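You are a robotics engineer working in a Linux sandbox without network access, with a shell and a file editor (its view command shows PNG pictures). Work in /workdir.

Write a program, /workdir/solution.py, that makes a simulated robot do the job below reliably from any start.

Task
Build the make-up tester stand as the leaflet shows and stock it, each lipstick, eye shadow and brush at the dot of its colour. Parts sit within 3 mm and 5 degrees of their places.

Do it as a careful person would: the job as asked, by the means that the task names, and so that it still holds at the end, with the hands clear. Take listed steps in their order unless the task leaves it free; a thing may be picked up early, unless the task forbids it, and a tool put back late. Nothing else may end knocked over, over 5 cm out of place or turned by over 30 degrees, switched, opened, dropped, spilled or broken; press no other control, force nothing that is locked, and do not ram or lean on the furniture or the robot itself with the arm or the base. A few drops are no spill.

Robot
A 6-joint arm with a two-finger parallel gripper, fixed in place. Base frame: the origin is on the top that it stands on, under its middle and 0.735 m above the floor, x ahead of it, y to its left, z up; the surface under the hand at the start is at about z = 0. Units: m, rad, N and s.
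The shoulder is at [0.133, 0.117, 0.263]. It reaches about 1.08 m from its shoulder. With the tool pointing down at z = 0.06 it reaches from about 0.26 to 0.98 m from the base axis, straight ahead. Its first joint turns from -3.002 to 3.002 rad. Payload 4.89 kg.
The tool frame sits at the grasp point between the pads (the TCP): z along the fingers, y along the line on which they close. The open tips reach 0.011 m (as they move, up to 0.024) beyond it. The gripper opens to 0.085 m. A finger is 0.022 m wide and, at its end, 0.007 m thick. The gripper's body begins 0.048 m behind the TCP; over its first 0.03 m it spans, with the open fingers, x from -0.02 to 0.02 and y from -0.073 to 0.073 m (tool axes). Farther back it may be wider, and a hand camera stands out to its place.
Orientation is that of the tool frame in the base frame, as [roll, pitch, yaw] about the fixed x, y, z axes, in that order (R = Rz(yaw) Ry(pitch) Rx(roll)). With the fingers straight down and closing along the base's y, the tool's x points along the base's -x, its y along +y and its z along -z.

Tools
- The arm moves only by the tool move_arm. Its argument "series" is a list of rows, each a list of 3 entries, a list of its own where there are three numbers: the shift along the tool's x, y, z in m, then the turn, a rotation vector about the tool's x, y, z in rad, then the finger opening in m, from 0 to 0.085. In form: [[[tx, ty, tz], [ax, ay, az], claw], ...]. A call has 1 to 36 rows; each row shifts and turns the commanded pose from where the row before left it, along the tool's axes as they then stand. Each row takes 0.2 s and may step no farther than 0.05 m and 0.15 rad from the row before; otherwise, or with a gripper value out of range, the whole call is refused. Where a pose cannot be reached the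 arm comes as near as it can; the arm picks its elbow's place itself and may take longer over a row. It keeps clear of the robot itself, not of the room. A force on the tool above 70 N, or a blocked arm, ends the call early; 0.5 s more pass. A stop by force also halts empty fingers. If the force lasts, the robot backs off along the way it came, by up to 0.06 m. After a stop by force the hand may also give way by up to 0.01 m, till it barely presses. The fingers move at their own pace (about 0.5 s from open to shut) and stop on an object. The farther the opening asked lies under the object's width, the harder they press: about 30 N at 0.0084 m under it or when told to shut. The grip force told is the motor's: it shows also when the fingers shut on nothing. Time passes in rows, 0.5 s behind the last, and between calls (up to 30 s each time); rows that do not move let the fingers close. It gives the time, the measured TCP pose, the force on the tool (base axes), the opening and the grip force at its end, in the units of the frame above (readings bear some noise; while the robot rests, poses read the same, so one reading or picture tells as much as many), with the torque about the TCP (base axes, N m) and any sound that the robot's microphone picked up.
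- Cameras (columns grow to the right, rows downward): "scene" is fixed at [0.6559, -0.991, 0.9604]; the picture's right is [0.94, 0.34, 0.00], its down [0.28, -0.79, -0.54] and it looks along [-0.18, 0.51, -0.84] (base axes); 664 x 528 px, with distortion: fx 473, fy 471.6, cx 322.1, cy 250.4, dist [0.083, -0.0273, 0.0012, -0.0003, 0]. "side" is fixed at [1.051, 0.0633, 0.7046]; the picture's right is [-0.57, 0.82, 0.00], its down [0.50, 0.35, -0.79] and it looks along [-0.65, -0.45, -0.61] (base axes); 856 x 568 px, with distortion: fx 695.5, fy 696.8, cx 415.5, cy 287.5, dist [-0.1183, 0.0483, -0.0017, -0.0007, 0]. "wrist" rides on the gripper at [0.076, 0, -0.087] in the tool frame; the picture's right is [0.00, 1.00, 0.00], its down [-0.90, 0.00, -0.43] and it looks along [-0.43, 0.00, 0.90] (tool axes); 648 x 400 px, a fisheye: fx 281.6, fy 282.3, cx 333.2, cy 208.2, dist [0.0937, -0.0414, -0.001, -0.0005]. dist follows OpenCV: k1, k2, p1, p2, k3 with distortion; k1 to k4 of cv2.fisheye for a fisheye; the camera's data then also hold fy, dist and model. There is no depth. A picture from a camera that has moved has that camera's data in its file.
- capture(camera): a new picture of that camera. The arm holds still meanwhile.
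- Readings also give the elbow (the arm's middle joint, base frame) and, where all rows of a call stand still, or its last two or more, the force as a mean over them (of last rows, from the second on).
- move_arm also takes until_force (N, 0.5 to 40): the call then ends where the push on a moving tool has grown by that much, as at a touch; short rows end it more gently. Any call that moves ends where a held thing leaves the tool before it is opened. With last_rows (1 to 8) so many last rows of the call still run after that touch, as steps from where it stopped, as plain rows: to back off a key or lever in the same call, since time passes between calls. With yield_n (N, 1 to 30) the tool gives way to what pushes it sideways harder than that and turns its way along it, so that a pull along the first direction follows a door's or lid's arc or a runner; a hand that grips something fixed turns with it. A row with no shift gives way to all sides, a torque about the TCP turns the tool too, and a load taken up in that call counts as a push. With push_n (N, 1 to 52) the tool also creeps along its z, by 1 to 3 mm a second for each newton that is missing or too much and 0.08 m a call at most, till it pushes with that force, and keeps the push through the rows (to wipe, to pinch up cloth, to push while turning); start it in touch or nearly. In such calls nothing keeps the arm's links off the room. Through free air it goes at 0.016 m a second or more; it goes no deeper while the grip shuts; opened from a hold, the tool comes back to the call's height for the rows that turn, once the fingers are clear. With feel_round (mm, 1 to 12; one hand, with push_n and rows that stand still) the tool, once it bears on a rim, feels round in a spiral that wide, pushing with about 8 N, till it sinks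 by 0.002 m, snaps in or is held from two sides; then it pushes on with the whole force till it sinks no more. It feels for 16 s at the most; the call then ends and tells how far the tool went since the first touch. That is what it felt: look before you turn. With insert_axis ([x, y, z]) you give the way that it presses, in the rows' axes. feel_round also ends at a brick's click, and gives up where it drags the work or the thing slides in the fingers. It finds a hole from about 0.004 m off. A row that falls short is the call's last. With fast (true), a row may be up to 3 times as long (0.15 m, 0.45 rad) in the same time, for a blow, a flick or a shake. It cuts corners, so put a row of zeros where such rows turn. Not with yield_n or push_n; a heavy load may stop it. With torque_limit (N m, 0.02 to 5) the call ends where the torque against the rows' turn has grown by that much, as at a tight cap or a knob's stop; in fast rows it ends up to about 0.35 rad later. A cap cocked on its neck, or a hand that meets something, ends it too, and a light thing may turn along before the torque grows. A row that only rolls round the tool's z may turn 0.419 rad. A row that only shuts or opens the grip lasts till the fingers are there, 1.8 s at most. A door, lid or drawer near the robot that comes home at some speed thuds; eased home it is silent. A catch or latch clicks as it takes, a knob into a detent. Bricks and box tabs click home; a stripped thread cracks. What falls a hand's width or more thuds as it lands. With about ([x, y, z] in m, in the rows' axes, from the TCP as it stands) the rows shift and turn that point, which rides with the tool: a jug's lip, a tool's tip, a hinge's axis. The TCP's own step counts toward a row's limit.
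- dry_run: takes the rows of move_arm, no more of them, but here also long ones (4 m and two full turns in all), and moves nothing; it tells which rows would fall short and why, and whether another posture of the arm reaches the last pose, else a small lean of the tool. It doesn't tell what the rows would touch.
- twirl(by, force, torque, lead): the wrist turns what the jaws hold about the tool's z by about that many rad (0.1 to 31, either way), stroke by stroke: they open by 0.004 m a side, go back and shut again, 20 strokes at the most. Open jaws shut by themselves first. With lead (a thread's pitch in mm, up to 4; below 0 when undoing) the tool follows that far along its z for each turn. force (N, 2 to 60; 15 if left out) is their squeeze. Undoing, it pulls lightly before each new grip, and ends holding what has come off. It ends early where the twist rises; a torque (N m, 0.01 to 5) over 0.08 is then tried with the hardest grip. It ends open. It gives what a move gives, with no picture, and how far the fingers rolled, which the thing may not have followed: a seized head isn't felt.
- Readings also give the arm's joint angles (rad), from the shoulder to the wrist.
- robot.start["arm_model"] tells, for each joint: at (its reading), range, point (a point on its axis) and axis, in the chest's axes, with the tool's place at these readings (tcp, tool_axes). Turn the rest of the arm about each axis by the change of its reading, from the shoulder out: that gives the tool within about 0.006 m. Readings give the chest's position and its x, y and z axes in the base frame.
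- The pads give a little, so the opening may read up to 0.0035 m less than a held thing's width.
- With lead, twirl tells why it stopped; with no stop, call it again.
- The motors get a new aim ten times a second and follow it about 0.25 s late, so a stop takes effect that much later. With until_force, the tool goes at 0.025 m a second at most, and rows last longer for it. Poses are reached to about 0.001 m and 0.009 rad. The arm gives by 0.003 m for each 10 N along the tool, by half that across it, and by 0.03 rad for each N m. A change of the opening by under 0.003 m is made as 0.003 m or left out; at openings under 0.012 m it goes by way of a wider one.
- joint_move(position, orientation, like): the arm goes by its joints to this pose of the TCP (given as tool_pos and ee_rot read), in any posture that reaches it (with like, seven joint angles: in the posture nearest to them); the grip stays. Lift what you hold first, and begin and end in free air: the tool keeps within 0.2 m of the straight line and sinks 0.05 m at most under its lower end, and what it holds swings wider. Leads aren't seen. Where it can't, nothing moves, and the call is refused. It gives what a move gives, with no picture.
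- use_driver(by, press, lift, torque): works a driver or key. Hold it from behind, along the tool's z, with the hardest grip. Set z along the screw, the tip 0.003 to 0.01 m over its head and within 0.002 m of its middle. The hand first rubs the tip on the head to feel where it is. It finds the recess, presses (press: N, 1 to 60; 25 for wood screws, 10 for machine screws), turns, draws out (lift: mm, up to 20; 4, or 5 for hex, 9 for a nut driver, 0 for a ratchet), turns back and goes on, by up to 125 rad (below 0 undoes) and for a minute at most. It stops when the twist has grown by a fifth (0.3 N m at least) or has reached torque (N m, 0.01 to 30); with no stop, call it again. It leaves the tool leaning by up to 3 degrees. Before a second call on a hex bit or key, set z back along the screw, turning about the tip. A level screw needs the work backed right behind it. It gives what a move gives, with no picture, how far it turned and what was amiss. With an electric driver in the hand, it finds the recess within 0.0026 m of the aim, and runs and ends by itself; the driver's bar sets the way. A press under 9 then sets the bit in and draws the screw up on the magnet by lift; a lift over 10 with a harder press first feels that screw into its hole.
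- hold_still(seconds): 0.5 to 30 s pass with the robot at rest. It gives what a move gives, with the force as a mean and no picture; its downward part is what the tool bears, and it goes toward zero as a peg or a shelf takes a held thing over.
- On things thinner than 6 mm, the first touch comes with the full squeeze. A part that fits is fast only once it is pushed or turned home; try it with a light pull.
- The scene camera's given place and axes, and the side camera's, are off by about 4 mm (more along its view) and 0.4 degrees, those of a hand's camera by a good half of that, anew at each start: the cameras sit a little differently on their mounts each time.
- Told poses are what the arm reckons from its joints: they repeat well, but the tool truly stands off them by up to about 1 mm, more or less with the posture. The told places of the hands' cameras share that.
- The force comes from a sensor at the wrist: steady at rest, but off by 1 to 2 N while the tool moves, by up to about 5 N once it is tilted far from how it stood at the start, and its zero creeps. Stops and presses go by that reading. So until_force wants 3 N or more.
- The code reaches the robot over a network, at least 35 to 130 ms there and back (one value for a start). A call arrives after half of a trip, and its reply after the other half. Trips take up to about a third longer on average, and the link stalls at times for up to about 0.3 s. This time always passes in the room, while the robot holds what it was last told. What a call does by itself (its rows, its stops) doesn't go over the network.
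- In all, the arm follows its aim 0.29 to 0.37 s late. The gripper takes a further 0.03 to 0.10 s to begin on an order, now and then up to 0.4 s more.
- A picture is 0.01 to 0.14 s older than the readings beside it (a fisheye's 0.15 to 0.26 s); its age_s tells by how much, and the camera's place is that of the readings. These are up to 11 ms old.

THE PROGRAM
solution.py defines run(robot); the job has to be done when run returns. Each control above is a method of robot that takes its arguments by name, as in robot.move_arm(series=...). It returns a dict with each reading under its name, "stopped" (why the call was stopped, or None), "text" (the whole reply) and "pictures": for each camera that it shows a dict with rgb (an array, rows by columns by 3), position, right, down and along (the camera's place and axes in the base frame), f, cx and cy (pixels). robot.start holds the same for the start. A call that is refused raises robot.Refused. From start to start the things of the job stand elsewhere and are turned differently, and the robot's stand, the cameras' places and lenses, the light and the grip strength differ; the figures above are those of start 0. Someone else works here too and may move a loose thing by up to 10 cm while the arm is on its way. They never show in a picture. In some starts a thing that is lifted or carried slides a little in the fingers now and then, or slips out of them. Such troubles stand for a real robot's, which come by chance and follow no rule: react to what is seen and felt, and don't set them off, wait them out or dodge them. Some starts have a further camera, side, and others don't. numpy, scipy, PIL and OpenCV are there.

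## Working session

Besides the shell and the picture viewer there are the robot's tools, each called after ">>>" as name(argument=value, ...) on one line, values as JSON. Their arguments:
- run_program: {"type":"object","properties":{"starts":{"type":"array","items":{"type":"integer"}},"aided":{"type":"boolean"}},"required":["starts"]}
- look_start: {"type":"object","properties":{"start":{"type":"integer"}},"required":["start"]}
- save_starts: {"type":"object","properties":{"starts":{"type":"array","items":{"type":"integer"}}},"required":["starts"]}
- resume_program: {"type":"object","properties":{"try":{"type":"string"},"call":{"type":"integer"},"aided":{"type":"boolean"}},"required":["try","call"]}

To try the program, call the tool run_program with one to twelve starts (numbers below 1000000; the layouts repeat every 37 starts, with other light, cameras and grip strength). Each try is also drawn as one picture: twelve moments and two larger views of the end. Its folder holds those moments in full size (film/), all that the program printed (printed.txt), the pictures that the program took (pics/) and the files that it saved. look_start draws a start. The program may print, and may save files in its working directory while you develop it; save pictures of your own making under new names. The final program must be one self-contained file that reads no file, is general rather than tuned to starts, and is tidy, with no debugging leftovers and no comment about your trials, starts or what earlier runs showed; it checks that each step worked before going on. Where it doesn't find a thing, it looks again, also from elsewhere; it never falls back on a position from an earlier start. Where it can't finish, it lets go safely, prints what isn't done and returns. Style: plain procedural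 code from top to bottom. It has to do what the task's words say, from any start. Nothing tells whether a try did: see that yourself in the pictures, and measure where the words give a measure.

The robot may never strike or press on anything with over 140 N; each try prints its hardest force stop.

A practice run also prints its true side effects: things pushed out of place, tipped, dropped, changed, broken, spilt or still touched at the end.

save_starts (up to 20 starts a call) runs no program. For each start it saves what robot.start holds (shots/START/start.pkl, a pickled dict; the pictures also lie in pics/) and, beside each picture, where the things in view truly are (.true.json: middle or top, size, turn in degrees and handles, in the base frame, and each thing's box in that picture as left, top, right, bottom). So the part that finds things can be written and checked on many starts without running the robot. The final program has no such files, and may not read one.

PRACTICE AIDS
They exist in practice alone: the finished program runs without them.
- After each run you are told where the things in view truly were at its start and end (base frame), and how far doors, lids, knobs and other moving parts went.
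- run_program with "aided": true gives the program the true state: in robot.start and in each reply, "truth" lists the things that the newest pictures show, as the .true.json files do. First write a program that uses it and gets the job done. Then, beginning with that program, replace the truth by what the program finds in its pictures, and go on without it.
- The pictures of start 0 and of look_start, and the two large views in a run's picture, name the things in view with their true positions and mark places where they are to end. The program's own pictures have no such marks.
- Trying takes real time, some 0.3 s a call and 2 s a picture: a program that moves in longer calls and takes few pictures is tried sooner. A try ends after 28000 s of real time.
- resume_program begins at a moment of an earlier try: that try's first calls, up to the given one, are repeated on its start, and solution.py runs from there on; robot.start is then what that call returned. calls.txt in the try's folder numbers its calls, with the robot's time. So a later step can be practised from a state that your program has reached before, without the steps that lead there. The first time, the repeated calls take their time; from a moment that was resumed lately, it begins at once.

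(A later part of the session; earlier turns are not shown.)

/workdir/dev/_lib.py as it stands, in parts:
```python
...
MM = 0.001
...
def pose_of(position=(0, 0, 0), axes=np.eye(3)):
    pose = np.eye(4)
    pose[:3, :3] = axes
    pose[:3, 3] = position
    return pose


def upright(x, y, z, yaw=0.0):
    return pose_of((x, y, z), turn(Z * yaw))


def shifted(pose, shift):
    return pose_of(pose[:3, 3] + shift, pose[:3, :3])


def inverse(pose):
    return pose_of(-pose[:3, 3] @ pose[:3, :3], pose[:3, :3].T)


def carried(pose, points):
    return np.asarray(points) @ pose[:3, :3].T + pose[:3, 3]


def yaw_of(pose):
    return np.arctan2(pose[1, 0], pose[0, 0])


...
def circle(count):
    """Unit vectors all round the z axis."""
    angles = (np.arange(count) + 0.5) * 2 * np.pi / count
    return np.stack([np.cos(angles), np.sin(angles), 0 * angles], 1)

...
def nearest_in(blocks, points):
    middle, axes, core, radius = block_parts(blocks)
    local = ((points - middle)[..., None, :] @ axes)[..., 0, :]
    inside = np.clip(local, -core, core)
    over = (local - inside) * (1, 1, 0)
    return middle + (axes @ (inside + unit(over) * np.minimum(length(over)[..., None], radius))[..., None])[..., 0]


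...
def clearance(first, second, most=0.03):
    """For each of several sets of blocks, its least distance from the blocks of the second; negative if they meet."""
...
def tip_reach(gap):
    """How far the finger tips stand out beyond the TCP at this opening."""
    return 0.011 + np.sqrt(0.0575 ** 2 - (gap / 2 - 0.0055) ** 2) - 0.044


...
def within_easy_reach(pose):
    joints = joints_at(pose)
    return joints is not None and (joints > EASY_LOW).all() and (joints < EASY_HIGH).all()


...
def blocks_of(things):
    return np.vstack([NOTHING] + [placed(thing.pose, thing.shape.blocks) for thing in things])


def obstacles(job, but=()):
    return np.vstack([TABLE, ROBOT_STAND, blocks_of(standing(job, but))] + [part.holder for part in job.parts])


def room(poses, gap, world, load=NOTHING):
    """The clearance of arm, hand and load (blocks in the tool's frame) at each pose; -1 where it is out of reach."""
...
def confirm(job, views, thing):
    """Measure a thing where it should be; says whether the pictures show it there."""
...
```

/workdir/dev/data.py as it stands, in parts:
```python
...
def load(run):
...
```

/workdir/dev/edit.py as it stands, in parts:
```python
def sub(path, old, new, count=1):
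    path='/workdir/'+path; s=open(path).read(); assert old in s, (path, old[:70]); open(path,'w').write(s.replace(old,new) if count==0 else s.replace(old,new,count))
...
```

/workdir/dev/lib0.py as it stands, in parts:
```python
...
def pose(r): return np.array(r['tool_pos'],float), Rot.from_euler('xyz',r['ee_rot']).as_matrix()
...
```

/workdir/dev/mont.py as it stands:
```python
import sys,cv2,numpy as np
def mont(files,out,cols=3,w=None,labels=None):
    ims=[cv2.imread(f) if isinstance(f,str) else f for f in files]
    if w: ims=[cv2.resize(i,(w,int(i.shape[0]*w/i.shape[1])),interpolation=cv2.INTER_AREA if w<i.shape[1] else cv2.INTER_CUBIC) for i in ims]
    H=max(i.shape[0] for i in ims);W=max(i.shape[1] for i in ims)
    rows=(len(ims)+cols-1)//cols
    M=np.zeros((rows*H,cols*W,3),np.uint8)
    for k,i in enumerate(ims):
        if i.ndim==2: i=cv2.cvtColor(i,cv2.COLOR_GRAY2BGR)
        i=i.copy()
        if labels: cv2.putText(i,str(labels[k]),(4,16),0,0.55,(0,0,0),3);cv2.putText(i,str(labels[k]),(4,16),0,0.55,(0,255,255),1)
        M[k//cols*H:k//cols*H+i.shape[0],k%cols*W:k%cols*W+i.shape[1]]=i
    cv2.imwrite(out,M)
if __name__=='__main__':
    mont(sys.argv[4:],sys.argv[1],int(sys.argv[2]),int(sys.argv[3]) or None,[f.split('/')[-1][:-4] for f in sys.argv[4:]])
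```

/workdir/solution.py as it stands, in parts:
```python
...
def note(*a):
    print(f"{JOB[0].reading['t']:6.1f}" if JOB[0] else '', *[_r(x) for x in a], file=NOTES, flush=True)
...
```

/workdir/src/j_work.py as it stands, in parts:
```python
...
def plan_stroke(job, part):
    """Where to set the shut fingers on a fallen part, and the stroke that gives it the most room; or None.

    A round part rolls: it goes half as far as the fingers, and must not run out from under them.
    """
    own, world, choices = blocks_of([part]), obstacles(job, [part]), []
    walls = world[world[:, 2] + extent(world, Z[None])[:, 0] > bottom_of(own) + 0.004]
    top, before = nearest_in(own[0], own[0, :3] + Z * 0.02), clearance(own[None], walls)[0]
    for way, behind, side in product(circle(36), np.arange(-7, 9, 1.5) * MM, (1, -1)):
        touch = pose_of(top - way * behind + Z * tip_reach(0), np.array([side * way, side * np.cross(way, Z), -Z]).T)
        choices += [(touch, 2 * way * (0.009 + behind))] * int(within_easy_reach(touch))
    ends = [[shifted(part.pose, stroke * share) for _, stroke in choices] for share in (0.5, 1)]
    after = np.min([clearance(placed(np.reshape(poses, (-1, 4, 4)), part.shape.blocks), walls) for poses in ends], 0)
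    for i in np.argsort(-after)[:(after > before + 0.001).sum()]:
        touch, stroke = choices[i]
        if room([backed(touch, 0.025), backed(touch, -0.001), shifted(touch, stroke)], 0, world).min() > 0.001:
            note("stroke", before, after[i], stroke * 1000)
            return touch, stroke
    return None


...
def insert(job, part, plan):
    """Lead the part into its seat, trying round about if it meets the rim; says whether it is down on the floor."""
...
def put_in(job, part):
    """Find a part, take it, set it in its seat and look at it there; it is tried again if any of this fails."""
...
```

```bash
cd /workdir; for s in 172 163 168; do echo "#### $s"; grep -E "=====|no plan|stroke|touch top|drawn|DROP| grip " runs/061_start$s/notes.txt | sed -E 's/stopped in row[^[]*/STOP /' | awk '/LAY/{f=0} /RECOVER/{f=1} f' | cut -c1-110; done
```

```text
#### 172
 320.5 ===== RECOVER beige lipstick
 390.9 no plan
 405.1 stroke 0.0001 0.0051 [-7.0711, 7.0711, 0.0]
 411.8 touch top STOP [-0.874, 0.1957, -0.5166] [0.5, 0.0, 0.8]
 414.1 drawn None [-7.874, 6.8957, -0.2166] [-1.2, -1.6, 3.6]
 557.5 no plan
 572.3 stroke 0.0001 0.0051 [-7.0711, 7.0711, 0.0]
 585.5 touch top STOP [0.0233, -0.519, -0.1167] [-0.1, -0.4, 0.9]
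 587.8 drawn None [-7.0767, 6.581, 0.1833] [-1.0, -1.3, 4.2]
 604.7 no plan
 618.6 stroke 0.0003 0.0053 [-7.0711, 7.0711, 0.0]
 634.6 touch top STOP [0.0491, -0.1763, -1.1686] [-0.2, -0.4, 0.9]
 636.9 drawn None [-6.7509, 6.3237, -0.8686] [0.0, -0.5, 3.6]
 655.4 no plan
 669.8 stroke 0.0039 0.0134 [-13.435, 13.435, 0.0]
 685.6 touch top STOP [0.5186, -0.3852, -0.8278] [-0.4, -0.1, 0.6]
 688.9 drawn None [-13.2814, 12.8148, -0.7278] [-1.2, -1.4, 5.7]
 728.9 grip None [0.3429, 2.4404, 0.3244] 0.0182 35.4 [-0.5, 0.6, -1.0]
 828.2 ===== RECOVER pink lipstick
 855.5 no plan
 869.9 stroke 0.0002 0.0052 [-7.0711, -7.0711, 0.0]
 882.7 touch top STOP [-0.1505, 0.3365, -1.0524] [-0.4, -0.9, 0.5]
 885.0 drawn None [-7.4505, -6.8635, -0.7524] [-0.9, 0.8, 6.4]
 900.2 no plan
 919.6 stroke 0.0006 0.0071 [-9.1924, -9.1924, 0.0]
 928.2 touch top STOP [-0.2744, -0.2031, -0.8573] [0.2, 0.1, 0.4]
 931.0 drawn None [-9.2744, -9.9031, -0.8573] [-2.1, 0.5, 6.1]
 945.5 no plan
 960.8 stroke 0.007 0.0195 [-17.6777, -17.6777, 0.0]
 967.4 touch top STOP [0.2323, 0.1198, -1.6181] [-0.5, -0.2, 1.2]
 971.3 drawn None [-16.4677, -17.7802, -1.3181] [0.2, -0.2, 5.3]
1031.6 grip None [-0.1081, -0.4308, 0.2089] 0.0182 32.5 [-1.1, -1.2, -0.1]
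1122.9 ===== RECOVER left post
1135.1 no plan
1152.7 stroke -0.0005 0.003 [-4.9497, -4.9497, 0.0]
1166.0 touch top STOP [0.2223, 0.1875, -1.5587] [0.1, -0.5, 0.8]
1168.1 drawn None [-4.2777, -4.2125, -1.5587] [1.3, 0.6, 5.3]
1182.3 no plan
1202.9 stroke 0.0058 0.0153 [-13.435, -13.435, 0.0]
1217.1 touch top STOP [0.1766, -0.3089, 0.9449] [0.0, 0.3, 1.1]
1220.4 drawn None [-12.1234, -13.8089, 0.8449] [1.1, 1.9, 4.8]
1261.5 grip None [-0.058, 0.2584, -0.4984] 0.0139 33.8 [-0.3, 1.8, 0.1]
1354.2 ===== RECOVER right post
1366.1 no plan
1434.8 grip None [-0.0117, 0.8294, 0.0186] 0.0139 19.5 [-3.5, 1.1, -0.2]
1526.6 grip None [-0.3827, -0.0092, -0.5526] 0.0139 31.6 [-0.7, 0.5, -1.0]
1736.3 grip None [0.1224, 0.0051, -0.5889] 0.0139 33.6 [-0.9, 1.6, 0.4]
1776.0 grip None [0.0991, 0.3263, 0.0496] 0.0182 30.0 [-1.1, 1.7, -1.5]
1798.4 ===== RECOVER header
1845.6 grip None [0.2046, -0.0019, 0.3467] 0.0228 31.2 [-1.1, -0.1, 0.1]
1951.9 ===== RECOVER eye brush
1994.8 grip None [0.3072, -0.1579, 0.3968] 0.0106 38.9 [-1.1, 0.5, 0.9]
2016.9 ===== RECOVER blush brush
2055.1 grip None [0.1603, -0.2206, 0.3483] 0.0109 38.5 [-1.3, -2.1, 0.8]
2088.7 ===== RECOVER bronzer brush
2131.7 grip None [0.0215, 0.3074, -0.488] 0.0106 38.6 [-2.1, -2.8, 0.0]
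#### 163
 219.9 ===== RECOVER beige lipstick
 236.2 no plan
 252.6 stroke 0.0 0.005 [0.8716, 9.9619, 0.0]
 261.8 touch top STOP [0.1613, -0.148, -1.1039] [0.4, -0.8, 0.9]
 264.4 drawn None [1.4613, 9.452, -1.0039] [0.1, -1.1, 5.3]
 278.9 no plan
 294.3 stroke 0.0038 0.0118 [1.3945, 15.9391, 0.0]
 303.4 touch top STOP [0.5136, -0.1155, -1.8547] [0.3, -0.4, 1.0]
 306.4 drawn None [2.6136, 15.0845, -1.8547] [0.2, -1.1, 4.9]
 337.1 grip None [0.4817, 0.2849, -2.6087] 0.0127 19.9 [-1.7, 0.0, 7.9]
 357.7 no plan
 373.9 stroke 0.0099 0.0253 [2.7018, 30.882, 0.0]
 380.8 touch top STOP [-0.3887, -0.1376, -1.5904] [-0.2, 0.0, 0.6]
 385.4 drawn None [2.9113, 29.7624, -1.2904] [1.7, -0.8, 5.6]
 418.5 grip None [-0.4063, -0.1282, 0.0995] 0.0179 18.6 [-1.4, -0.6, 1.6]
 513.9 ===== RECOVER pink lipstick
 529.6 no plan
 545.8 stroke -0.0003 0.0047 [0.8716, 9.9619, 0.0]
 559.1 touch top STOP [0.0609, -0.2966, -0.6114] [0.7, -0.6, 0.9]
 561.7 drawn None [1.5609, 8.9034, -0.5114] [0.5, -0.9, 4.7]
 579.9 no plan
 596.9 stroke 0.004 0.0134 [1.656, 18.9277, 0.0]
 610.3 touch top STOP [-0.3557, -0.7907, -2.7832] [1.4, -0.2, 0.9]
 613.7 drawn None [2.3443, 18.3093, -2.7832] [0.2, 1.0, 6.6]
 654.8 grip None [-0.0803, 0.7159, 0.1164] 0.016 15.8 [0.3, -0.5, 0.1]
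 702.1 grip None [1.1887, 1.2243, -3.8759] 0.0172 19.3 [0.9, -1.4, 10.6]
 808.6 ===== RECOVER left post
 824.0 no plan
 846.2 stroke 0.0007 0.0042 [0.6101, 6.9734, 0.0]
 860.6 touch top STOP [-0.077, -0.2729, -0.097] [0.3, -0.4, -0.7]
 862.8 drawn None [0.623, 5.3271, 0.003] [0.0, -2.2, 5.1]
 880.3 no plan
 906.2 stroke 0.0022 0.0072 [0.8716, 9.9619, 0.0]
 914.4 touch top STOP [0.5794, -0.2069, 1.3216] [0.5, 0.1, -0.3]
 917.0 drawn None [1.3794, 9.5931, 1.2216] [-0.1, -2.2, 4.6]
 964.1 grip None [-0.227, -0.8094, -0.4278] 0.014 21.0 [0.4, -0.1, -2.2]
1053.7 ===== RECOVER right post
1069.2 no plan
1092.0 stroke 0.0 0.0035 [0.6101, 6.9734, 0.0]
1106.5 touch top STOP [0.0161, -0.0323, -0.5427] [0.3, -0.4, 0.1]
1108.7 drawn None [0.8161, 5.4677, -0.4427] [-0.5, -1.1, 6.9]
1166.2 grip None [0.0443, 0.2767, -0.2019] 0.014 23.6 [-0.8, 0.0, 1.3]
1201.3 grip None [0.0478, -0.7105, 0.2964] 0.014 21.5 [-0.7, 0.0, 1.0]
1222.9 ===== RECOVER header
1262.0 grip None [-0.8608, 0.1892, -0.1976] 0.0231 20.2 [0.2, -0.5, 0.7]
1367.2 ===== RECOVER eye brush
1408.8 grip None [0.1143, 0.1288, 0.2539] 0.0104 25.5 [-0.3, -0.3, 0.9]
1430.4 ===== RECOVER blush brush
1468.2 grip None [-0.0115, -0.4913, -0.6644] 0.0112 25.9 [-0.1, -0.1, 0.1]
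1489.4 ===== RECOVER bronzer brush
1526.2 grip None [-0.0862, -0.2419, 0.437] 0.0104 25.9 [0.3, 0.3, -1.4]
#### 168
 203.3 ===== RECOVER beige lipstick
 215.1 no plan
 229.7 stroke 0.0004 0.0054 [-5.7358, -8.1915, 0.0]
 239.3 touch top STOP [-0.1552, 0.0063, -1.0669] [-2.1, -0.2, 1.0]
 241.8 drawn None [-5.9552, -8.4937, -0.6669] [-1.4, 0.7, 5.9]
 256.7 no plan
 272.6 stroke 0.0003 0.0053 [-5.7358, -8.1915, 0.0]
 280.4 touch top STOP [-0.1613, 0.1639, -0.3592] [-1.5, -0.1, 2.1]
 282.9 drawn None [-5.8613, -7.7361, -0.1592] [-2.3, 1.6, 5.5]
 297.6 no plan
 312.1 stroke 0.0104 0.0259 [-17.7809, -25.3937, 0.0]
 319.8 touch top STOP [-0.5755, 0.7028, -2.0381] [-1.0, 0.0, -0.1]
 324.3 drawn None [-17.5755, -24.3972, -1.8381] [-1.3, 0.4, 6.0]
 358.1 grip None [0.0697, 0.5583, 0.5359] 0.018 24.5 [-0.4, -1.6, 0.0]
 449.4 ===== RECOVER pink lipstick
 487.0 grip None [0.3747, 0.0786, -0.2237] 0.0176 24.2 [-0.4, -2.1, 0.0]
 571.6 ===== RECOVER left post
 582.4 no plan
 601.0 stroke -0.0007 0.0013 [-2.2943, -3.2766, 0.0]
 611.7 touch top STOP [0.0562, -0.2986, -5.4944] [-1.0, -0.1, 1.0]
 626.6 no plan
 645.6 stroke -0.0026 -0.0006 [-2.2943, -3.2766, 0.0]
 652.5 touch top STOP [0.2875, 0.109, -4.6163] [-1.4, -0.3, 1.0]
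 654.4 drawn None [-1.1125, -2.691, -4.6163] [-0.1, 2.1, 5.0]
 669.3 no plan
 691.2 stroke 0.0025 0.009 [-7.4565, -10.649, 0.0]
 697.6 touch top STOP [0.1994, -0.045, 1.0338] [-0.8, -0.1, 0.9]
 700.3 drawn None [-7.5006, -10.545, 0.9338] [-1.4, 0.8, 5.5]
 742.9 grip None [0.7263, -2.6055, 0.5895] 0.014 28.3 [-1.8, 1.1, 2.6]
 819.0 grip STOP [0.5843, -2.0237, -7.9013] 0.0284 0.1 [-1.7, -0.6, 0.3]
 850.4 no plan
 866.7 stroke 0.0158 0.03 [-27.8512, -19.5016, 0.0]
 875.1 touch top STOP [0.1867, 0.0991, -0.5356] [-0.4, 0.0, 1.3]
 879.8 drawn None [-27.1133, -19.7009, -0.5356] [0.3, 0.9, 5.4]
 917.7 grip None [0.2918, -0.0333, 0.1004] 0.014 28.7 [-1.1, -0.6, 2.2]
 941.4 ===== RECOVER right post
 981.7 grip None [0.4799, 0.5912, -0.2754] 0.014 26.8 [-1.2, -0.3, 0.6]
1003.4 ===== RECOVER header
1047.7 grip None [0.454, -0.0367, -0.5279] 0.0227 25.2 [-1.1, -0.3, 1.3]
1159.3 ===== RECOVER eye brush
1169.9 no plan
1192.2 stroke 0.008 0.0175 [-10.898, -15.5639, 0.0]
1202.7 touch top STOP [0.5747, 0.3359, -0.9763] [-1.7, -0.8, 0.6]
1206.0 drawn None [-9.8253, -15.3641, -0.6763] [-0.2, -0.9, 5.6]
1244.2 grip None [-0.3855, 0.3706, -0.1249] 0.0104 31.8 [-0.6, 0.7, -0.2]
1352.3 ===== RECOVER blush brush
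1363.6 no plan
1386.2 stroke 0.001 0.0045 [-4.015, -5.7341, 0.0]
1393.3 touch top STOP [-0.1676, 0.0589, -0.0811] [-1.1, 0.3, 1.6]
1395.4 drawn None [-3.7676, -5.7411, -0.1811] [-1.8, 1.3, 3.4]
1410.0 no plan
1431.5 stroke 0.0032 0.0097 [-7.4565, -10.649, 0.0]
1448.0 touch top STOP [0.1821, -0.5931, -0.6142] [-1.3, 0.3, 0.8]
1450.7 drawn None [-7.4179, -11.7931, -0.8142] [-2.0, 0.6, 4.2]
1494.7 grip None [0.5703, 0.4632, 0.5764] 0.0119 31.7 [-0.8, -1.0, -0.4]
1498.2 DROP blush brush [0.3879, -0.0214, 0.127]
1538.4 grip None [-0.1681, -1.9569, -0.3568] 0.0119 31.6 [-0.5, -0.7, 1.1]
1628.2 ===== RECOVER bronzer brush
1673.7 grip None [-0.3063, -0.0971, 0.2396] 0.0104 31.8 [-0.5, -0.4, 0.4]
1706.8 grip None [0.1161, -0.1205, 0.0871] 0.0104 31.5 [-0.1, 0.2, -0.9]
```

```bash
cd /workdir; s=165; grep -E "=====|no plan|stroke|touch top|drawn|DROP| grip |visit|STOPPED|no way" runs/061_start$s/notes.txt | sed -E 's/stopped in row[^[]*/STOP /' | awk '/LAY left/{f=1} f' | cut -c1-110
```

```text
 694.1 ===== LAY left post
 717.3 grip None [-0.2553, -0.1838, 0.1058] 0.014 37.4 [-2.0, -0.7, 1.1]
 756.0 ===== RECOVER left post
 756.0 visit [0.5361, 0.1077, 0.0]
 767.5 visit [0.197, -0.3119, 0.0]
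 786.7 visit [0.8135, 0.4513, 0.0]
 813.3 visit [0.5808, -0.0904, 0.0]
 832.1 visit [0.539, 0.1064, 0.0]
 849.9 visit [0.197, -0.311, 0.0]
 875.6 visit [0.5808, -0.0904, 0.0]
 899.1 visit [0.7469, 0.0614, 0.0]
 912.9 visit [0.4147, -0.2422, 0.0]
 935.6 visit [0.5917, 0.2312, 0.0]
 959.5 visit [0.2595, -0.0724, 0.0]
 974.3 visit [0.9129, 0.2132, 0.0]
 992.7 visit [0.7577, 0.383, 0.0]
1009.1 visit [0.0935, -0.2242, 0.0]
1035.6 visit [0.5388, 0.1052, 0.0]
1058.0 visit [0.197, -0.311, 0.0]
1072.0 visit [0.5808, -0.0904, 0.0]
1100.2 visit [0.7469, 0.0614, 0.0]
1118.7 visit [0.5388, 0.1052, 0.0]
1137.5 visit [0.8988, 0.1534, 0.0]
1150.9 visit [0.7505, 0.4405, 0.0]
1169.7 visit [0.5808, -0.0904, 0.0]
1191.0 visit [0.7469, 0.0614, 0.0]
1211.3 visit [0.4147, -0.2422, 0.0]
1226.2 visit [0.5917, 0.2312, 0.0]
1246.3 visit [0.2595, -0.0724, 0.0]
1259.7 visit [0.2486, -0.394, 0.0]
1277.7 visit [0.0935, -0.2242, 0.0]
1300.2 ===== LAY right post
1318.0 ===== RECOVER right post
1318.0 visit [0.2792, -0.2808, 0.0]
1357.2 grip None [0.1856, 0.0595, 0.4051] 0.014 36.9 [-0.4, -0.8, 0.0]
1391.7 ===== LAY header
1391.7 no plan
1391.7 ===== RECOVER header
1391.7 visit [0.3913, -0.2611, 0.0]
1425.2 ===== LAY eye brush
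1486.9 grip None [0.2082, 0.1398, 0.5985] 0.0104 43.0 [1.8, 0.1, -3.9]
1528.9 ===== RECOVER eye brush
1528.9 visit [0.4186, 0.0031, 0.0]
1541.9 no plan
1570.1 stroke 0.0027 0.0092 [-9.1924, 9.1924, 0.0]
1576.2 touch top STOP [0.46, -0.1505, 0.1663] [-1.2, -0.9, 0.7]
1578.9 drawn None [-8.24, 9.4495, 0.3663] [1.0, -0.3, 4.0]
1581.0 visit [0.4355, -0.0135, 0.0]
1594.9 visit [0.5808, -0.0904, 0.0]
1647.7 grip None [-0.2607, 2.2446, 0.0476] 0.0104 42.6 [-0.8, -1.2, -0.9]
1673.0 ===== LAY blush brush
1714.4 grip None [0.0768, 0.5905, -0.2674] 0.0104 43.5 [-0.5, -1.6, -1.9]
1749.3 ===== RECOVER blush brush
1749.3 visit [0.4518, 0.0335, 0.0]
1762.6 no plan
1784.1 visit [0.4707, 0.0106, 0.0]
1799.4 no plan
1819.1 visit [0.4705, 0.0106, 0.0]
1834.2 no plan
1854.7 visit [0.4707, 0.0105, 0.0]
1870.0 no plan
1889.8 visit [0.4707, 0.0105, 0.0]
1905.2 no plan
1924.9 visit [0.4706, 0.0105, 0.0]
1940.2 no plan
1962.4 visit [0.4705, 0.0106, 0.0]
1977.9 no plan
2000.7 visit [0.4706, 0.0106, 0.0]
2013.3 no plan
2033.8 visit [0.4702, 0.0106, 0.0]
2047.7 no plan
2070.4 visit [0.4704, 0.0103, 0.0]
2083.3 no plan
2105.2 visit [0.4702, 0.0103, 0.0]
2117.0 no plan
2135.2 visit [0.4705, 0.0104, 0.0]
2146.6 no plan
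2165.0 ===== LAY bronzer brush
2198.5 grip None [0.7814, 0.6935, -0.5434] 0.0104 43.2 [2.7, -0.1, -4.2]
2239.1 ===== RECOVER bronzer brush
2239.1 visit [0.4516, 0.0333, 0.0]
2292.9 grip None [-0.095, -0.7474, -4.0304] 0.0 33.1 [-4.5, 1.7, 9.5]
2296.7 visit [0.4601, 0.0225, 0.0]
2344.4 grip None [0.2203, -0.3189, -0.3336] 0.0104 42.8 [-0.6, -1.2, -0.2]
2380.8 grip None [-0.0132, -0.2201, 0.0511] 0.0104 42.9 [-0.2, -0.9, -2.6]
```

```bash
cd /workdir; python3 dev/final.py; cp solution.py /tmp/solution_062.py; rm -rf /tmp/src_062; cp -r src /tmp/src_062; grep -c "note(" solution.py; grep -n "pickle\|open(" solution.py; ls -ld --time-style=full-iso runs/058* runs/059_start161 runs/059_start172 runs/060* runs/061* | awk '{print $6,$7,$9}'
```

```text
unused [] 2202 lines
0
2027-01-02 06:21:32.072946465 runs/058_start586
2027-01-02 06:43:15.900994119 runs/059_start161
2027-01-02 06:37:48.780982163 runs/059_start172
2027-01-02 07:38:00.209114158 runs/060_start172
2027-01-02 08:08:04.609180107 runs/061_start163
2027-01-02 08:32:26.473233537 runs/061_start165
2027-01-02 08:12:50.841190568 runs/061_start168
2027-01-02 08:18:49.513203678 runs/061_start172
```

>>> run_program(starts=[173,174])

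```text
start 173: the program ran to its end; ended at 988 s after 479 calls; force stops 0; side effects: none; picture: runs/062_start173/film.png
truly, at the start (base frame, m): tester stand base middle [0.421, -0.501, 0.012], turned 26.0 degrees; lipstick riser middle [0.455, -0.864, 0.018], turned 84.0 degrees; beige lipstick middle [0.35, -0.167, 0.04], turned 169.0 degrees; pink lipstick middle [0.268, -0.192, 0.04], turned 25.0 degrees; orange lipstick middle [0.332, -0.133, 0.04], turned 4.0 degrees; red lipstick middle [0.249, -0.246, 0.04], turned -143.0 degrees; purple lipstick middle [0.337, -0.206, 0.04], turned 36.0 degrees; brown lipstick middle [0.242, -0.098, 0.04], turned 69.0 degrees; blue eye shadow middle [0.45, -0.135, 0.013], turned 91.0 degrees; teal eye shadow middle [0.394, -0.256, 0.013], turned 91.0 degrees; green eye shadow middle [0.391, -0.084, 0.013], turned 41.0 degrees; yellow eye shadow middle [0.452, -0.215, 0.013], turned 91.0 degrees; grey eye shadow middle [0.393, -0.176, 0.013], turned 91.0 degrees; bronzer brush middle [0.339, -0.796, 0.071], turned 84.0 degrees; blush brush middle [0.344, -0.746, 0.067], turned 84.0 degrees; eye brush middle [0.333, -0.845, 0.062], turned 84.0 degrees
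truly, at the end (base frame, m): tester stand base middle [0.421, -0.501, 0.012], turned 26.0 degrees; lipstick riser middle [0.398, -0.504, 0.031], turned 26.0 degrees; beige lipstick middle [0.324, -0.539, 0.066], turned 93.0 degrees; pink lipstick middle [0.353, -0.525, 0.066], turned 66.0 degrees; orange lipstick middle [0.383, -0.511, 0.066], turned 30.0 degrees; red lipstick middle [0.413, -0.496, 0.066], turned -72.0 degrees; purple lipstick middle [0.442, -0.482, 0.066], turned 77.0 degrees; brown lipstick middle [0.472, -0.467, 0.066], turned 122.0 degrees; blue eye shadow middle [0.354, -0.596, 0.026], turned 57.0 degrees; teal eye shadow middle [0.4, -0.573, 0.026], turned 89.0 degrees; green eye shadow middle [0.445, -0.552, 0.026], turned 22.0 degrees; yellow eye shadow middle [0.491, -0.53, 0.026], turned 86.0 degrees; grey eye shadow middle [0.538, -0.507, 0.026], turned 101.0 degrees; bronzer brush middle [0.494, -0.398, 0.072], turned 155.0 degrees; blush brush middle [0.509, -0.43, 0.068], turned 79.0 degrees; eye brush middle [0.525, -0.462, 0.063], turned -116.0 degrees
The beige lipstick slipped out of the fingers.
The stand is built and stocked.

start 174: the program ran to its end; ended at 877 s after 433 calls; force stops 0; side effects: none; picture: runs/062_start174/film.png
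truly, at the start (base frame, m): tester stand base middle [0.425, -0.432, 0.012], turned 179.0 degrees; lipstick riser middle [0.466, -0.752, 0.018], turned -92.0 degrees; beige lipstick middle [0.336, -0.157, 0.04], turned -79.0 degrees; pink lipstick middle [0.285, -0.14, 0.04], turned 90.0 degrees; orange lipstick middle [0.346, -0.09, 0.04], turned 101.0 degrees; red lipstick middle [0.225, -0.209, 0.036], turned -89.0 degrees; purple lipstick middle [0.311, -0.236, 0.04], turned 124.0 degrees; brown lipstick middle [0.225, -0.092, 0.036], turned 47.0 degrees; blue eye shadow middle [0.484, -0.12, 0.013], turned 81.0 degrees; teal eye shadow middle [0.405, -0.22, 0.013], turned 90.0 degrees; green eye shadow middle [0.402, -0.017, 0.013], turned 53.0 degrees; yellow eye shadow middle [0.467, -0.2, 0.013], turned 177.0 degrees; grey eye shadow middle [0.405, -0.14, 0.013], turned 90.0 degrees; bronzer brush middle [0.325, -0.701, 0.071], turned 93.0 degrees; blush brush middle [0.323, -0.651, 0.067], turned 93.0 degrees; eye brush middle [0.328, -0.751, 0.062], turned 93.0 degrees
truly, at the end (base frame, m): tester stand base middle [0.425, -0.432, 0.012], turned 179.0 degrees; lipstick riser middle [0.447, -0.44, 0.031], turned 179.0 degrees; beige lipstick middle [0.529, -0.441, 0.066], turned -110.0 degrees; pink lipstick middle [0.496, -0.441, 0.066], turned -46.0 degrees; orange lipstick middle [0.463, -0.44, 0.066], turned 101.0 degrees; red lipstick middle [0.43, -0.44, 0.066], turned 151.0 degrees; purple lipstick middle [0.397, -0.44, 0.066], turned 139.0 degrees; brown lipstick middle [0.364, -0.439, 0.066], turned 77.0 degrees; blue eye shadow middle [0.528, -0.377, 0.026], turned -9.0 degrees; teal eye shadow middle [0.477, -0.376, 0.026], turned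 44.0 degrees; green eye shadow middle [0.425, -0.375, 0.026], turned -172.0 degrees; yellow eye shadow middle [0.375, -0.375, 0.026], turned -153.0 degrees; grey eye shadow middle [0.323, -0.374, 0.026], turned 60.0 degrees; bronzer brush middle [0.315, -0.493, 0.072], turned 123.0 degrees; blush brush middle [0.315, -0.457, 0.068], turned -90.0 degrees; eye brush middle [0.315, -0.42, 0.063], turned 33.0 degrees
The stand is built and stocked.
```

```bash
cd /workdir; cat > /tmp/t.py <<'EOF'
import sys; sys.path.insert(0,'/workdir/dev')
from data import *
from mont import mont
job,D,V=load('061_start165')
ims=[];lab=[]
for a,b in ((756,768),(1749,1785)):
    I=[i for i,e in enumerate(D['log']) if a<e['t']<=b]
    print(I,[D['log'][i]['t'] for i in I])
    for i in I[-3:]:
        ims.append(cv2.imread(V[i].file)); lab.append(str(i))
mont(ims,'/workdir/v/a.png',3,None,lab)
EOF
python3 /tmp/t.py; awk '$1>=756 && $1<=768' runs/061_start165/notes.txt | cut -c1-150 | head -20; awk '$1>=1749 && $1<=1785' runs/061_start165/notes.txt | cut -c1-150 | head -20
```

```text
[83, 84, 85] [759.6, 762.8, 767.5]
[203, 204, 205, 206, 207, 208] [1754.1, 1759.2, 1762.6, 1774.4, 1778.1, 1784.1]
 756.0 ===== RECOVER left post
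 756.0 visit [0.5361, 0.1077, 0.0]
 767.5 confirm red lipstick [0.323, -0.134, 0.1907] 0.7313 0.7308 0.7194
 767.5 confirm purple lipstick [-0.5569, -0.3091, 1.3189] 0.6591 0.6934 0.6763
 767.5 confirm teal eye shadow [-0.5761, -0.2427, 0.626] 0.9295 0.7686 0.6826
 767.5 confirm yellow eye shadow [-0.5792, -0.2995, 1.0054] 0.8742 0.7766 0.5693
 767.5 sight left post [0.462, 0.0052, 0.0694] 0.9998 0.322 0.5034 0.3884 0.1297
 767.5 sight left post [0.4193, 0.0103, 0.0703] 0.9998 0.2739 0.2687 0.206 0.0865
 767.5 sight left post [0.377, -0.0117, 0.0695] 0.9998 0.2365 0.2081 0.1381 0.0397
 767.5 sight left post [0.4322, -0.0448, 0.0388] 0.091 0.3608 0.5551 0.3778 0.176
 767.5 sight left post [0.5207, -0.1383, 0.0385] -0.0992 0.3263 0.4483 0.4238 0.2728
 767.5 sight left post [0.4323, -0.0449, 0.0391] 0.1136 0.3128 0.4529 0.3916 0.1864
 767.5 sight left post [0.5208, -0.138, 0.0387] -0.1035 0.2965 0.4454 0.3974 0.2556
 767.5 sight left post [0.439, -0.0319, 0.0515] 0.2877 0.2962 0.5141 0.2568 0.149
 767.5 sight left post [0.5208, -0.1241, 0.0408] 0.1692 0.2738 0.3397 0.3179 0.2097
 767.5 sight left post [0.5419, -0.1186, 0.0468] 0.1872 0.264 0.0455 0.3725 0.1967
 767.5 sight left post [0.4372, -0.0318, 0.0417] -0.1846 0.3608 0.5948 0.4002 0.1819
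 767.5 sight left post [0.4337, -0.038, 0.0421] -0.196 0.3025 0.4908 0.3865 0.1941
 767.5 sight left post [0.4372, -0.0244, 0.0303] 0.0012 0.2974 0.4721 0.2627 0.1615
 767.5 sight left post [0.5237, -0.1241, 0.0516] 0.295 0.2698 0.4476 0.2476 0.1668
1749.3 ===== RECOVER blush brush
1749.3 visit [0.4518, 0.0335, 0.0]
1762.6 confirm bronzer brush [-0.5187, -0.3585, -0.6971] 0.6028 0.8243 0.223
1762.6 sight blush brush [0.4207, -0.0365, 0.079] 0.9996 0.1618 0.1764 0.2639 0.2396
1762.6 sight blush brush [0.4854, 0.0249, 0.0086] 0.0269 0.5433 0.2907 0.5859 0.4266
1762.6 sight blush brush [0.4146, -0.0401, 0.0233] -0.2988 0.3795 0.2 0.3064 0.2876
1762.6 sight blush brush [0.4269, -0.0299, 0.0217] -0.3114 0.3657 0.2192 0.3195 0.2683
1762.6 sight blush brush [0.4708, 0.0108, 0.0075] 0.0233 0.4849 0.6494 0.8591 0.5151
1762.6 sight blush brush [0.4708, 0.0108, 0.0075] 0.023 0.4719 0.6492 0.8533 0.5133
1762.6 sight blush brush [0.4322, -0.0241, 0.0071] -0.0079 0.3867 0.2477 0.6848 0.4403
1762.6 detour False
1762.6 no plan
1784.1 confirm blush brush [-0.1489, -0.2478, -0.095] 0.6668 0.8914 0.5709
1784.1 visit [0.4707, 0.0106, 0.0]
```

View /workdir/v/a.png

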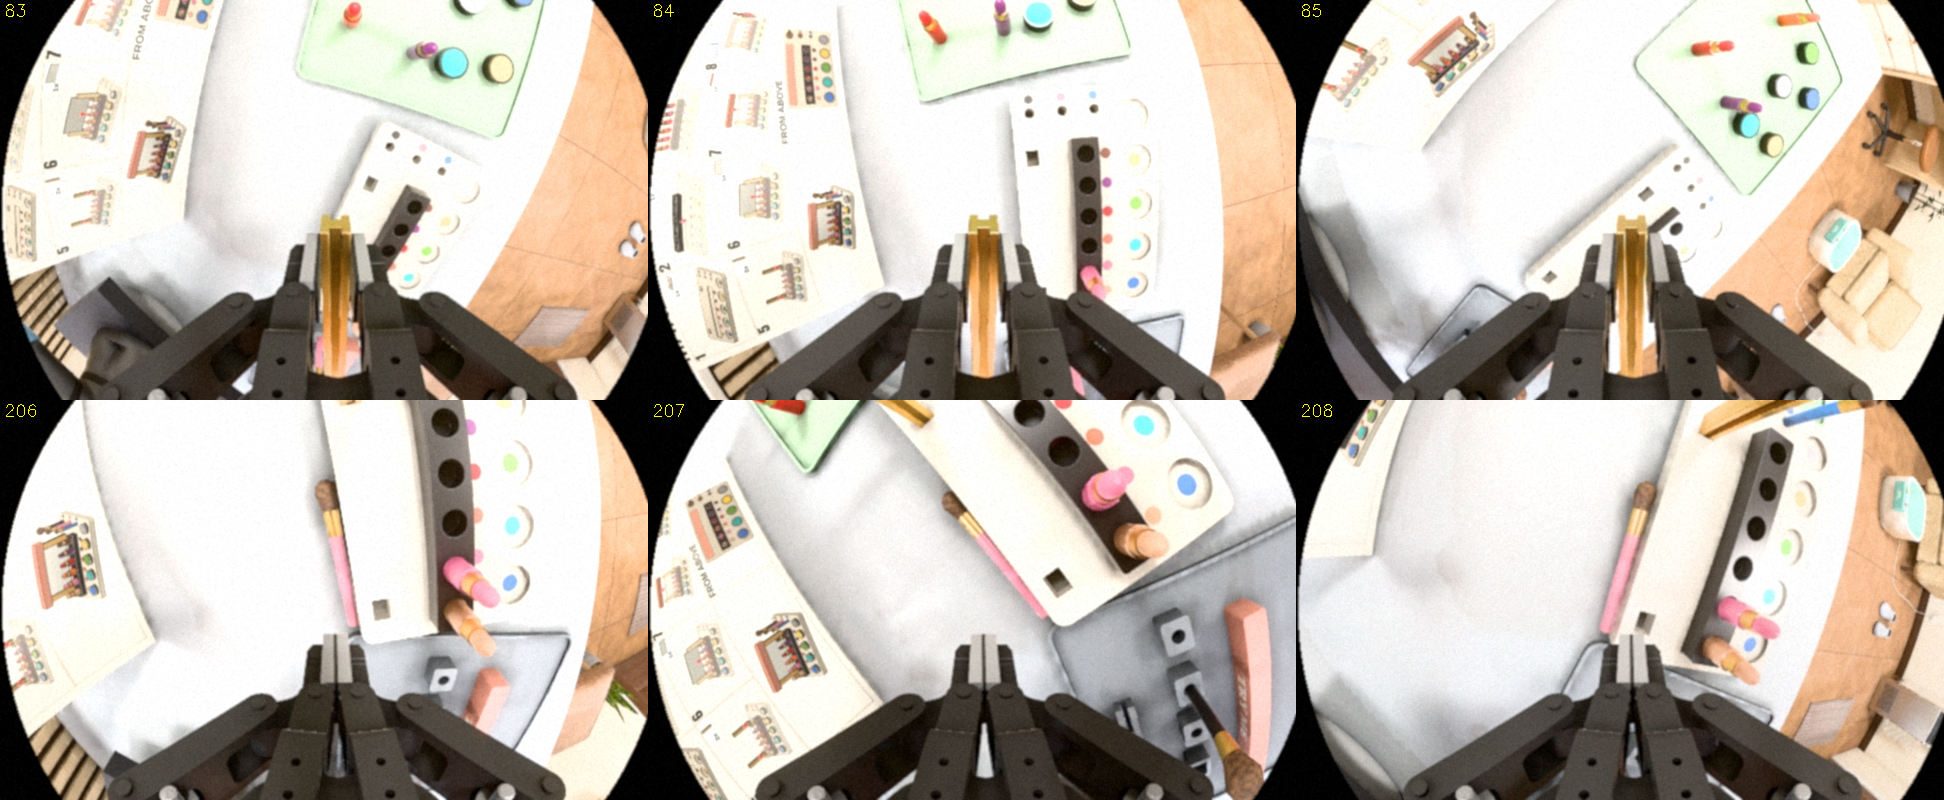

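```bash
cd /workdir; awk '$1>=694 && $1<=756' runs/061_start165/notes.txt | cut -c1-200 | head -20; awk '$2>=717 && $2<=757' runs/061_start165/calls.txt | tr '\n' ';'; cat > /tmp/t.py <<'EOF'
import sys; sys.path.insert(0,'/workdir/dev')
from data import *
job,D,V=load('061_start165')
e=D['log'][208]
for t in job.things: t.pose=t.last=e['poses'][t.name]; t.done=t.name in e['done']
for t in job.parts: t.holder=e['holders'][t.name]
job.hand=e['hand']; g=job.parts[17]; g.lost=True
print(confirm(job,[V[206],V[207],V[208]],g))
print((inverse(job.base.pose)@g.pose).round(4))
own,world=blocks_of([g]),obstacles(job,[g])
print(clearance(own[None],world[1:]))
top=nearest_in(own[0],own[0,:3]+Z*.02); print(carried(inverse(job.base.pose),top))
way=job.base.pose[:3,1]
for behind in (-.008,-.007,-.006):
  for side in (1,-1):
    touch=pose_of(top-way*behind+Z*tip_reach(0),np.array([side*way,side*np.cross(way,Z),-Z]).T)
    print(behind,side,within_easy_reach(touch),room([touch],0,world),room([touch],0,blocks_of([job.base])))
print(plan_stroke(job,g))
EOF
python3 /tmp/t.py
```

```text
 694.1 host base [-1.6016, -2.0707, 0.0111] [0.0, 0.0, -0.0786] 0.9755 0.2591
 694.1 host riser [1.6544, 1.9687, -0.0094] [0.0, -0.0, -0.0522] 0.9072 0.2399
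 694.1 sits? pink lipstick [0.311, -0.1348, 0.6744] 0.1541 0.6553 0.588 0.4798
 694.1 ===== LAY left post
 704.1 confirm left post [-1.606, -0.9655, -0.0001] 0.7058 0.6876 0.5777
 710.7 confirm left post [0.1222, 0.1803, -0.0001] 0.3107 0.8074 0.713
 710.7 confirm left post [-2.2361, 0.2003, 0.0074] 0.4871 0.7954 0.6834
 710.7 plan left post 3.0725 45.0 [18.0174, 0.0, 138.0174] 0.028 at [232.316, -260.8977, 3.5447] [0.0158, -0.0025]
 717.3 grip None [-0.2553, -0.1838, 0.1058] 0.014 37.4 [-2.0, -0.7, 1.1]
 719.4 lifted 0.014 -0.9
 732.1 touch 4 True [0.2557, -1.2298, -0.3695] [1.5, 1.4, -1.7] [0.0, 0.01, 0.02]
 734.7 SHORT (np.float64(0.03061188964365289), np.float64(0.0)) [-0.628, 0.949, 0.0, 2.695, 3.944, 0.82, -1.15] t: 734.7 tool_pos: [0.4823, 0.0631, 0.0273] ee_rot: [-3.135, 0.798, -2.496] wrist_force:
 756.0 ===== RECOVER left post
 756.0 visit [0.5361, 0.1077, 0.0]
313 717.3 s move_arm;314 719.4 s move_arm;315 726.7 s move_arm;316 728.7 s move_arm;317 730.0 s move_arm;318 732.1 s move_arm;319 733.8 s move_arm;320 734.7 s move_arm;321 742.7 s move_arm;322 744.8 s move_arm;323 747.5 s move_arm;324 753.5 s move_arm;325 756.0 s move_arm;326 756.0 s capture;327 756.1 s capture;True
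[[ 2.280e-02 -2.830e-02  9.993e-01 -1.224e-01]
 [ 5.000e-04  9.996e-01  2.830e-02  8.600e-02]
 [-9.997e-01 -1.000e-04  2.290e-02  5.600e-03]
 [ 0.000e+00  0.000e+00  0.000e+00  1.000e+00]]
[-0.00175922]
[-0.08013395  0.08720884  0.0117633 ]
-0.008 1 True [0.00220884] [0.00220884]
-0.008 -1 True [0.00220884] [0.00220884]
-0.007 1 True [0.00120884] [0.00120884]
-0.007 -1 True [0.00120884] [0.00120884]
-0.006 1 True [0.00020884] [0.00020884]
-0.006 -1 True [0.00020884] [0.00020884]
None
```

```bash
cd /workdir; cat > /tmp/ed.py <<'EOF'
import sys; sys.path.insert(0,'/workdir/dev')
from edit import sub,cut
sub('src/j_work.py','product(circle(36), np.arange(-7, 9, 1.5) * MM, (1, -1))','product(circle(72), np.arange(-7, 9, 1.5) * MM, (1, -1))')
sub('src/j_work.py','shifted(touch, stroke)], 0, world).min() > 0.001:','shifted(touch, stroke)], 0, world).min() > 0.0006:')
EOF
python3 /tmp/ed.py; time python3 /tmp/t.py | tail -5; awk '$2>=1747 && $2<=1750' runs/061_start165/calls.txt
cat > /tmp/sc.py <<'EOF'

RESUME=('061_start165',1763)
def scenario(job, robot):
    job.gap = 0.03; g = job.parts[17]; g.lost = True; g.last = upright(0.46, 0.02, 0); g.pose = None
    job.table = upright(*job.leaflet.pose[:2, 3], 0, yaw_of(job.leaflet.pose))
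    put_in(job, g); print(g.done, g.seen)
EOF
cat /tmp/sc.py dev/exp5.py > /tmp/e.py && dev/build.sh /tmp/e.py
```

```text
-0.006 -1 True [0.00020884] [0.00020884]
(array([[ 0.67559021, -0.73727734, -0.        ,  0.44025094],
       [-0.73727734, -0.67559021, -0.        , -0.00723491],
       [-0.        ,  0.        , -1.        ,  0.03599965],
       [ 0.        ,  0.        ,  0.        ,  1.        ]]), array([-0.00270236,  0.00294911,  0.        ]))
644 1747.0 s move_arm
645 1749.3 s move_arm
646 1749.4 s capture
647 1749.5 s capture
real	0m2.482s
user	0m2.497s
sys	0m0.156s
```

>>> resume_program(try="061_start165", call=645)

```text
start 165: the program ran to its end; ended at 1935 s after 76 calls; force stops 0; side effects: none; picture: runs/063_start165/film.png
truly, at the start (base frame, m): tester stand base middle [0.538, -0.043, 0.012], turned 37.0 degrees; lipstick riser middle [0.376, -0.286, 0.018], turned 43.0 degrees; beige lipstick middle [0.689, 0.197, 0.04], turned 110.0 degrees; pink lipstick middle [0.648, 0.285, 0.04], turned 133.0 degrees; orange lipstick middle [0.757, 0.276, 0.04], turned 45.0 degrees; red lipstick middle [0.619, 0.216, 0.04], turned 45.0 degrees; purple lipstick middle [0.664, 0.152, 0.04], turned 75.0 degrees; brown lipstick middle [0.767, 0.326, 0.04], turned 68.0 degrees; blue eye shadow middle [0.822, 0.168, 0.013], turned 45.0 degrees; teal eye shadow middle [0.697, 0.124, 0.013], turned 45.0 degrees; green eye shadow middle [0.81, 0.237, 0.013], turned 45.0 degrees; yellow eye shadow middle [0.75, 0.094, 0.013], turned 64.0 degrees; grey eye shadow middle [0.753, 0.18, 0.013], turned 45.0 degrees; bronzer brush middle [0.314, -0.193, 0.071], turned 41.0 degrees; blush brush middle [0.352, -0.16, 0.067], turned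 41.0 degrees; eye brush middle [0.276, -0.225, 0.062], turned 41.0 degrees
truly, at the end (base frame, m): tester stand base middle [0.563, -0.03, 0.012], turned 40.0 degrees; lipstick riser middle [0.541, -0.037, 0.031], turned 40.0 degrees; beige lipstick middle [0.478, -0.091, 0.066], turned -83.0 degrees; pink lipstick middle [0.503, -0.069, 0.066], turned 164.0 degrees; orange lipstick middle [0.758, 0.277, 0.04], turned 45.0 degrees; red lipstick middle [0.62, 0.217, 0.04], turned 45.0 degrees; purple lipstick middle [0.665, 0.154, 0.04], turned 75.0 degrees; brown lipstick middle [0.769, 0.327, 0.04], turned 68.0 degrees; blue eye shadow middle [0.824, 0.169, 0.013], turned 45.0 degrees; teal eye shadow middle [0.698, 0.125, 0.013], turned 45.0 degrees; green eye shadow middle [0.811, 0.238, 0.013], turned 45.0 degrees; yellow eye shadow middle [0.751, 0.095, 0.013], turned 64.0 degrees; grey eye shadow middle [0.754, 0.182, 0.013], turned 45.0 degrees; bronzer brush middle [0.368, -0.168, 0.071], turned 19.0 degrees; blush brush middle [0.63, 0.062, 0.068], turned 126.0 degrees; eye brush middle [0.653, 0.033, 0.063], turned -103.0 degrees
True True
```

```bash
cd /workdir; d=$(ls -d runs/063*); grep -E "=====|no plan|stroke|touch top|drawn|DROP| grip |sits" $d/notes.txt | sed -E 's/stopped in row[^[]*/STOP /' | cut -c1-110; python3 dev/final.py
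```

```text
1762.2 no plan
1785.6 stroke -0.0001 0.0034 [-4.7291, 5.1609, 0.0]
1801.0 touch top STOP [0.4074, -0.0514, 1.8913] [-0.1, -1.5, 0.7]
1803.1 drawn None [-4.6926, 5.1486, 2.1913] [-0.2, -1.8, 5.6]
1819.1 no plan
1841.3 stroke 0.0001 0.0051 [-6.7559, 7.3728, 0.0]
1852.2 touch top STOP [-0.4738, 0.2996, 0.5314] [-1.2, -1.2, -0.6]
1854.7 drawn None [-7.0738, 7.2996, 0.4314] [0.4, -3.0, 4.8]
1911.5 grip None [0.2653, 0.5102, -0.101] 0.0112 43.1 [-2.5, -1.7, 1.7]
1934.8 sits? blush brush [-0.4253, 0.5303, -0.5056] 0.2953 0.6945 0.7256 0.2886
unused [] 2202 lines
```

```bash
cd /workdir; cp solution.py /tmp/solution_064.py; rm -rf /tmp/src_064; cp -r src /tmp/src_064; grep -c "note(" solution.py; tail -22 solution.py
```

```text
0
        slide_leaflet(job, place_back)
    clear = raised(job.hand, max(0, 0.22 - lowest(job, job.hand)))
    if clear is not None:
        travel(job, clear)


def run(robot):
    job = start_job(robot)
    for steps in ((prepare, build), (tidy_up,)):
        try:
            for step in steps:
                step(job)
        except Exception as trouble:
            print("Stopped:", trouble)
    left = [part.name for part in job.parts if not part.done]
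    unseen = [part.name for part in job.parts if part.done and not part.seen]
    if left:
        print("Not done: " + ", ".join(left))
    if unseen:
        print("Felt to be home, but not seen there: " + ", ".join(unseen))
    if not left and not unseen:
        print("The stand is built and stocked.")
```

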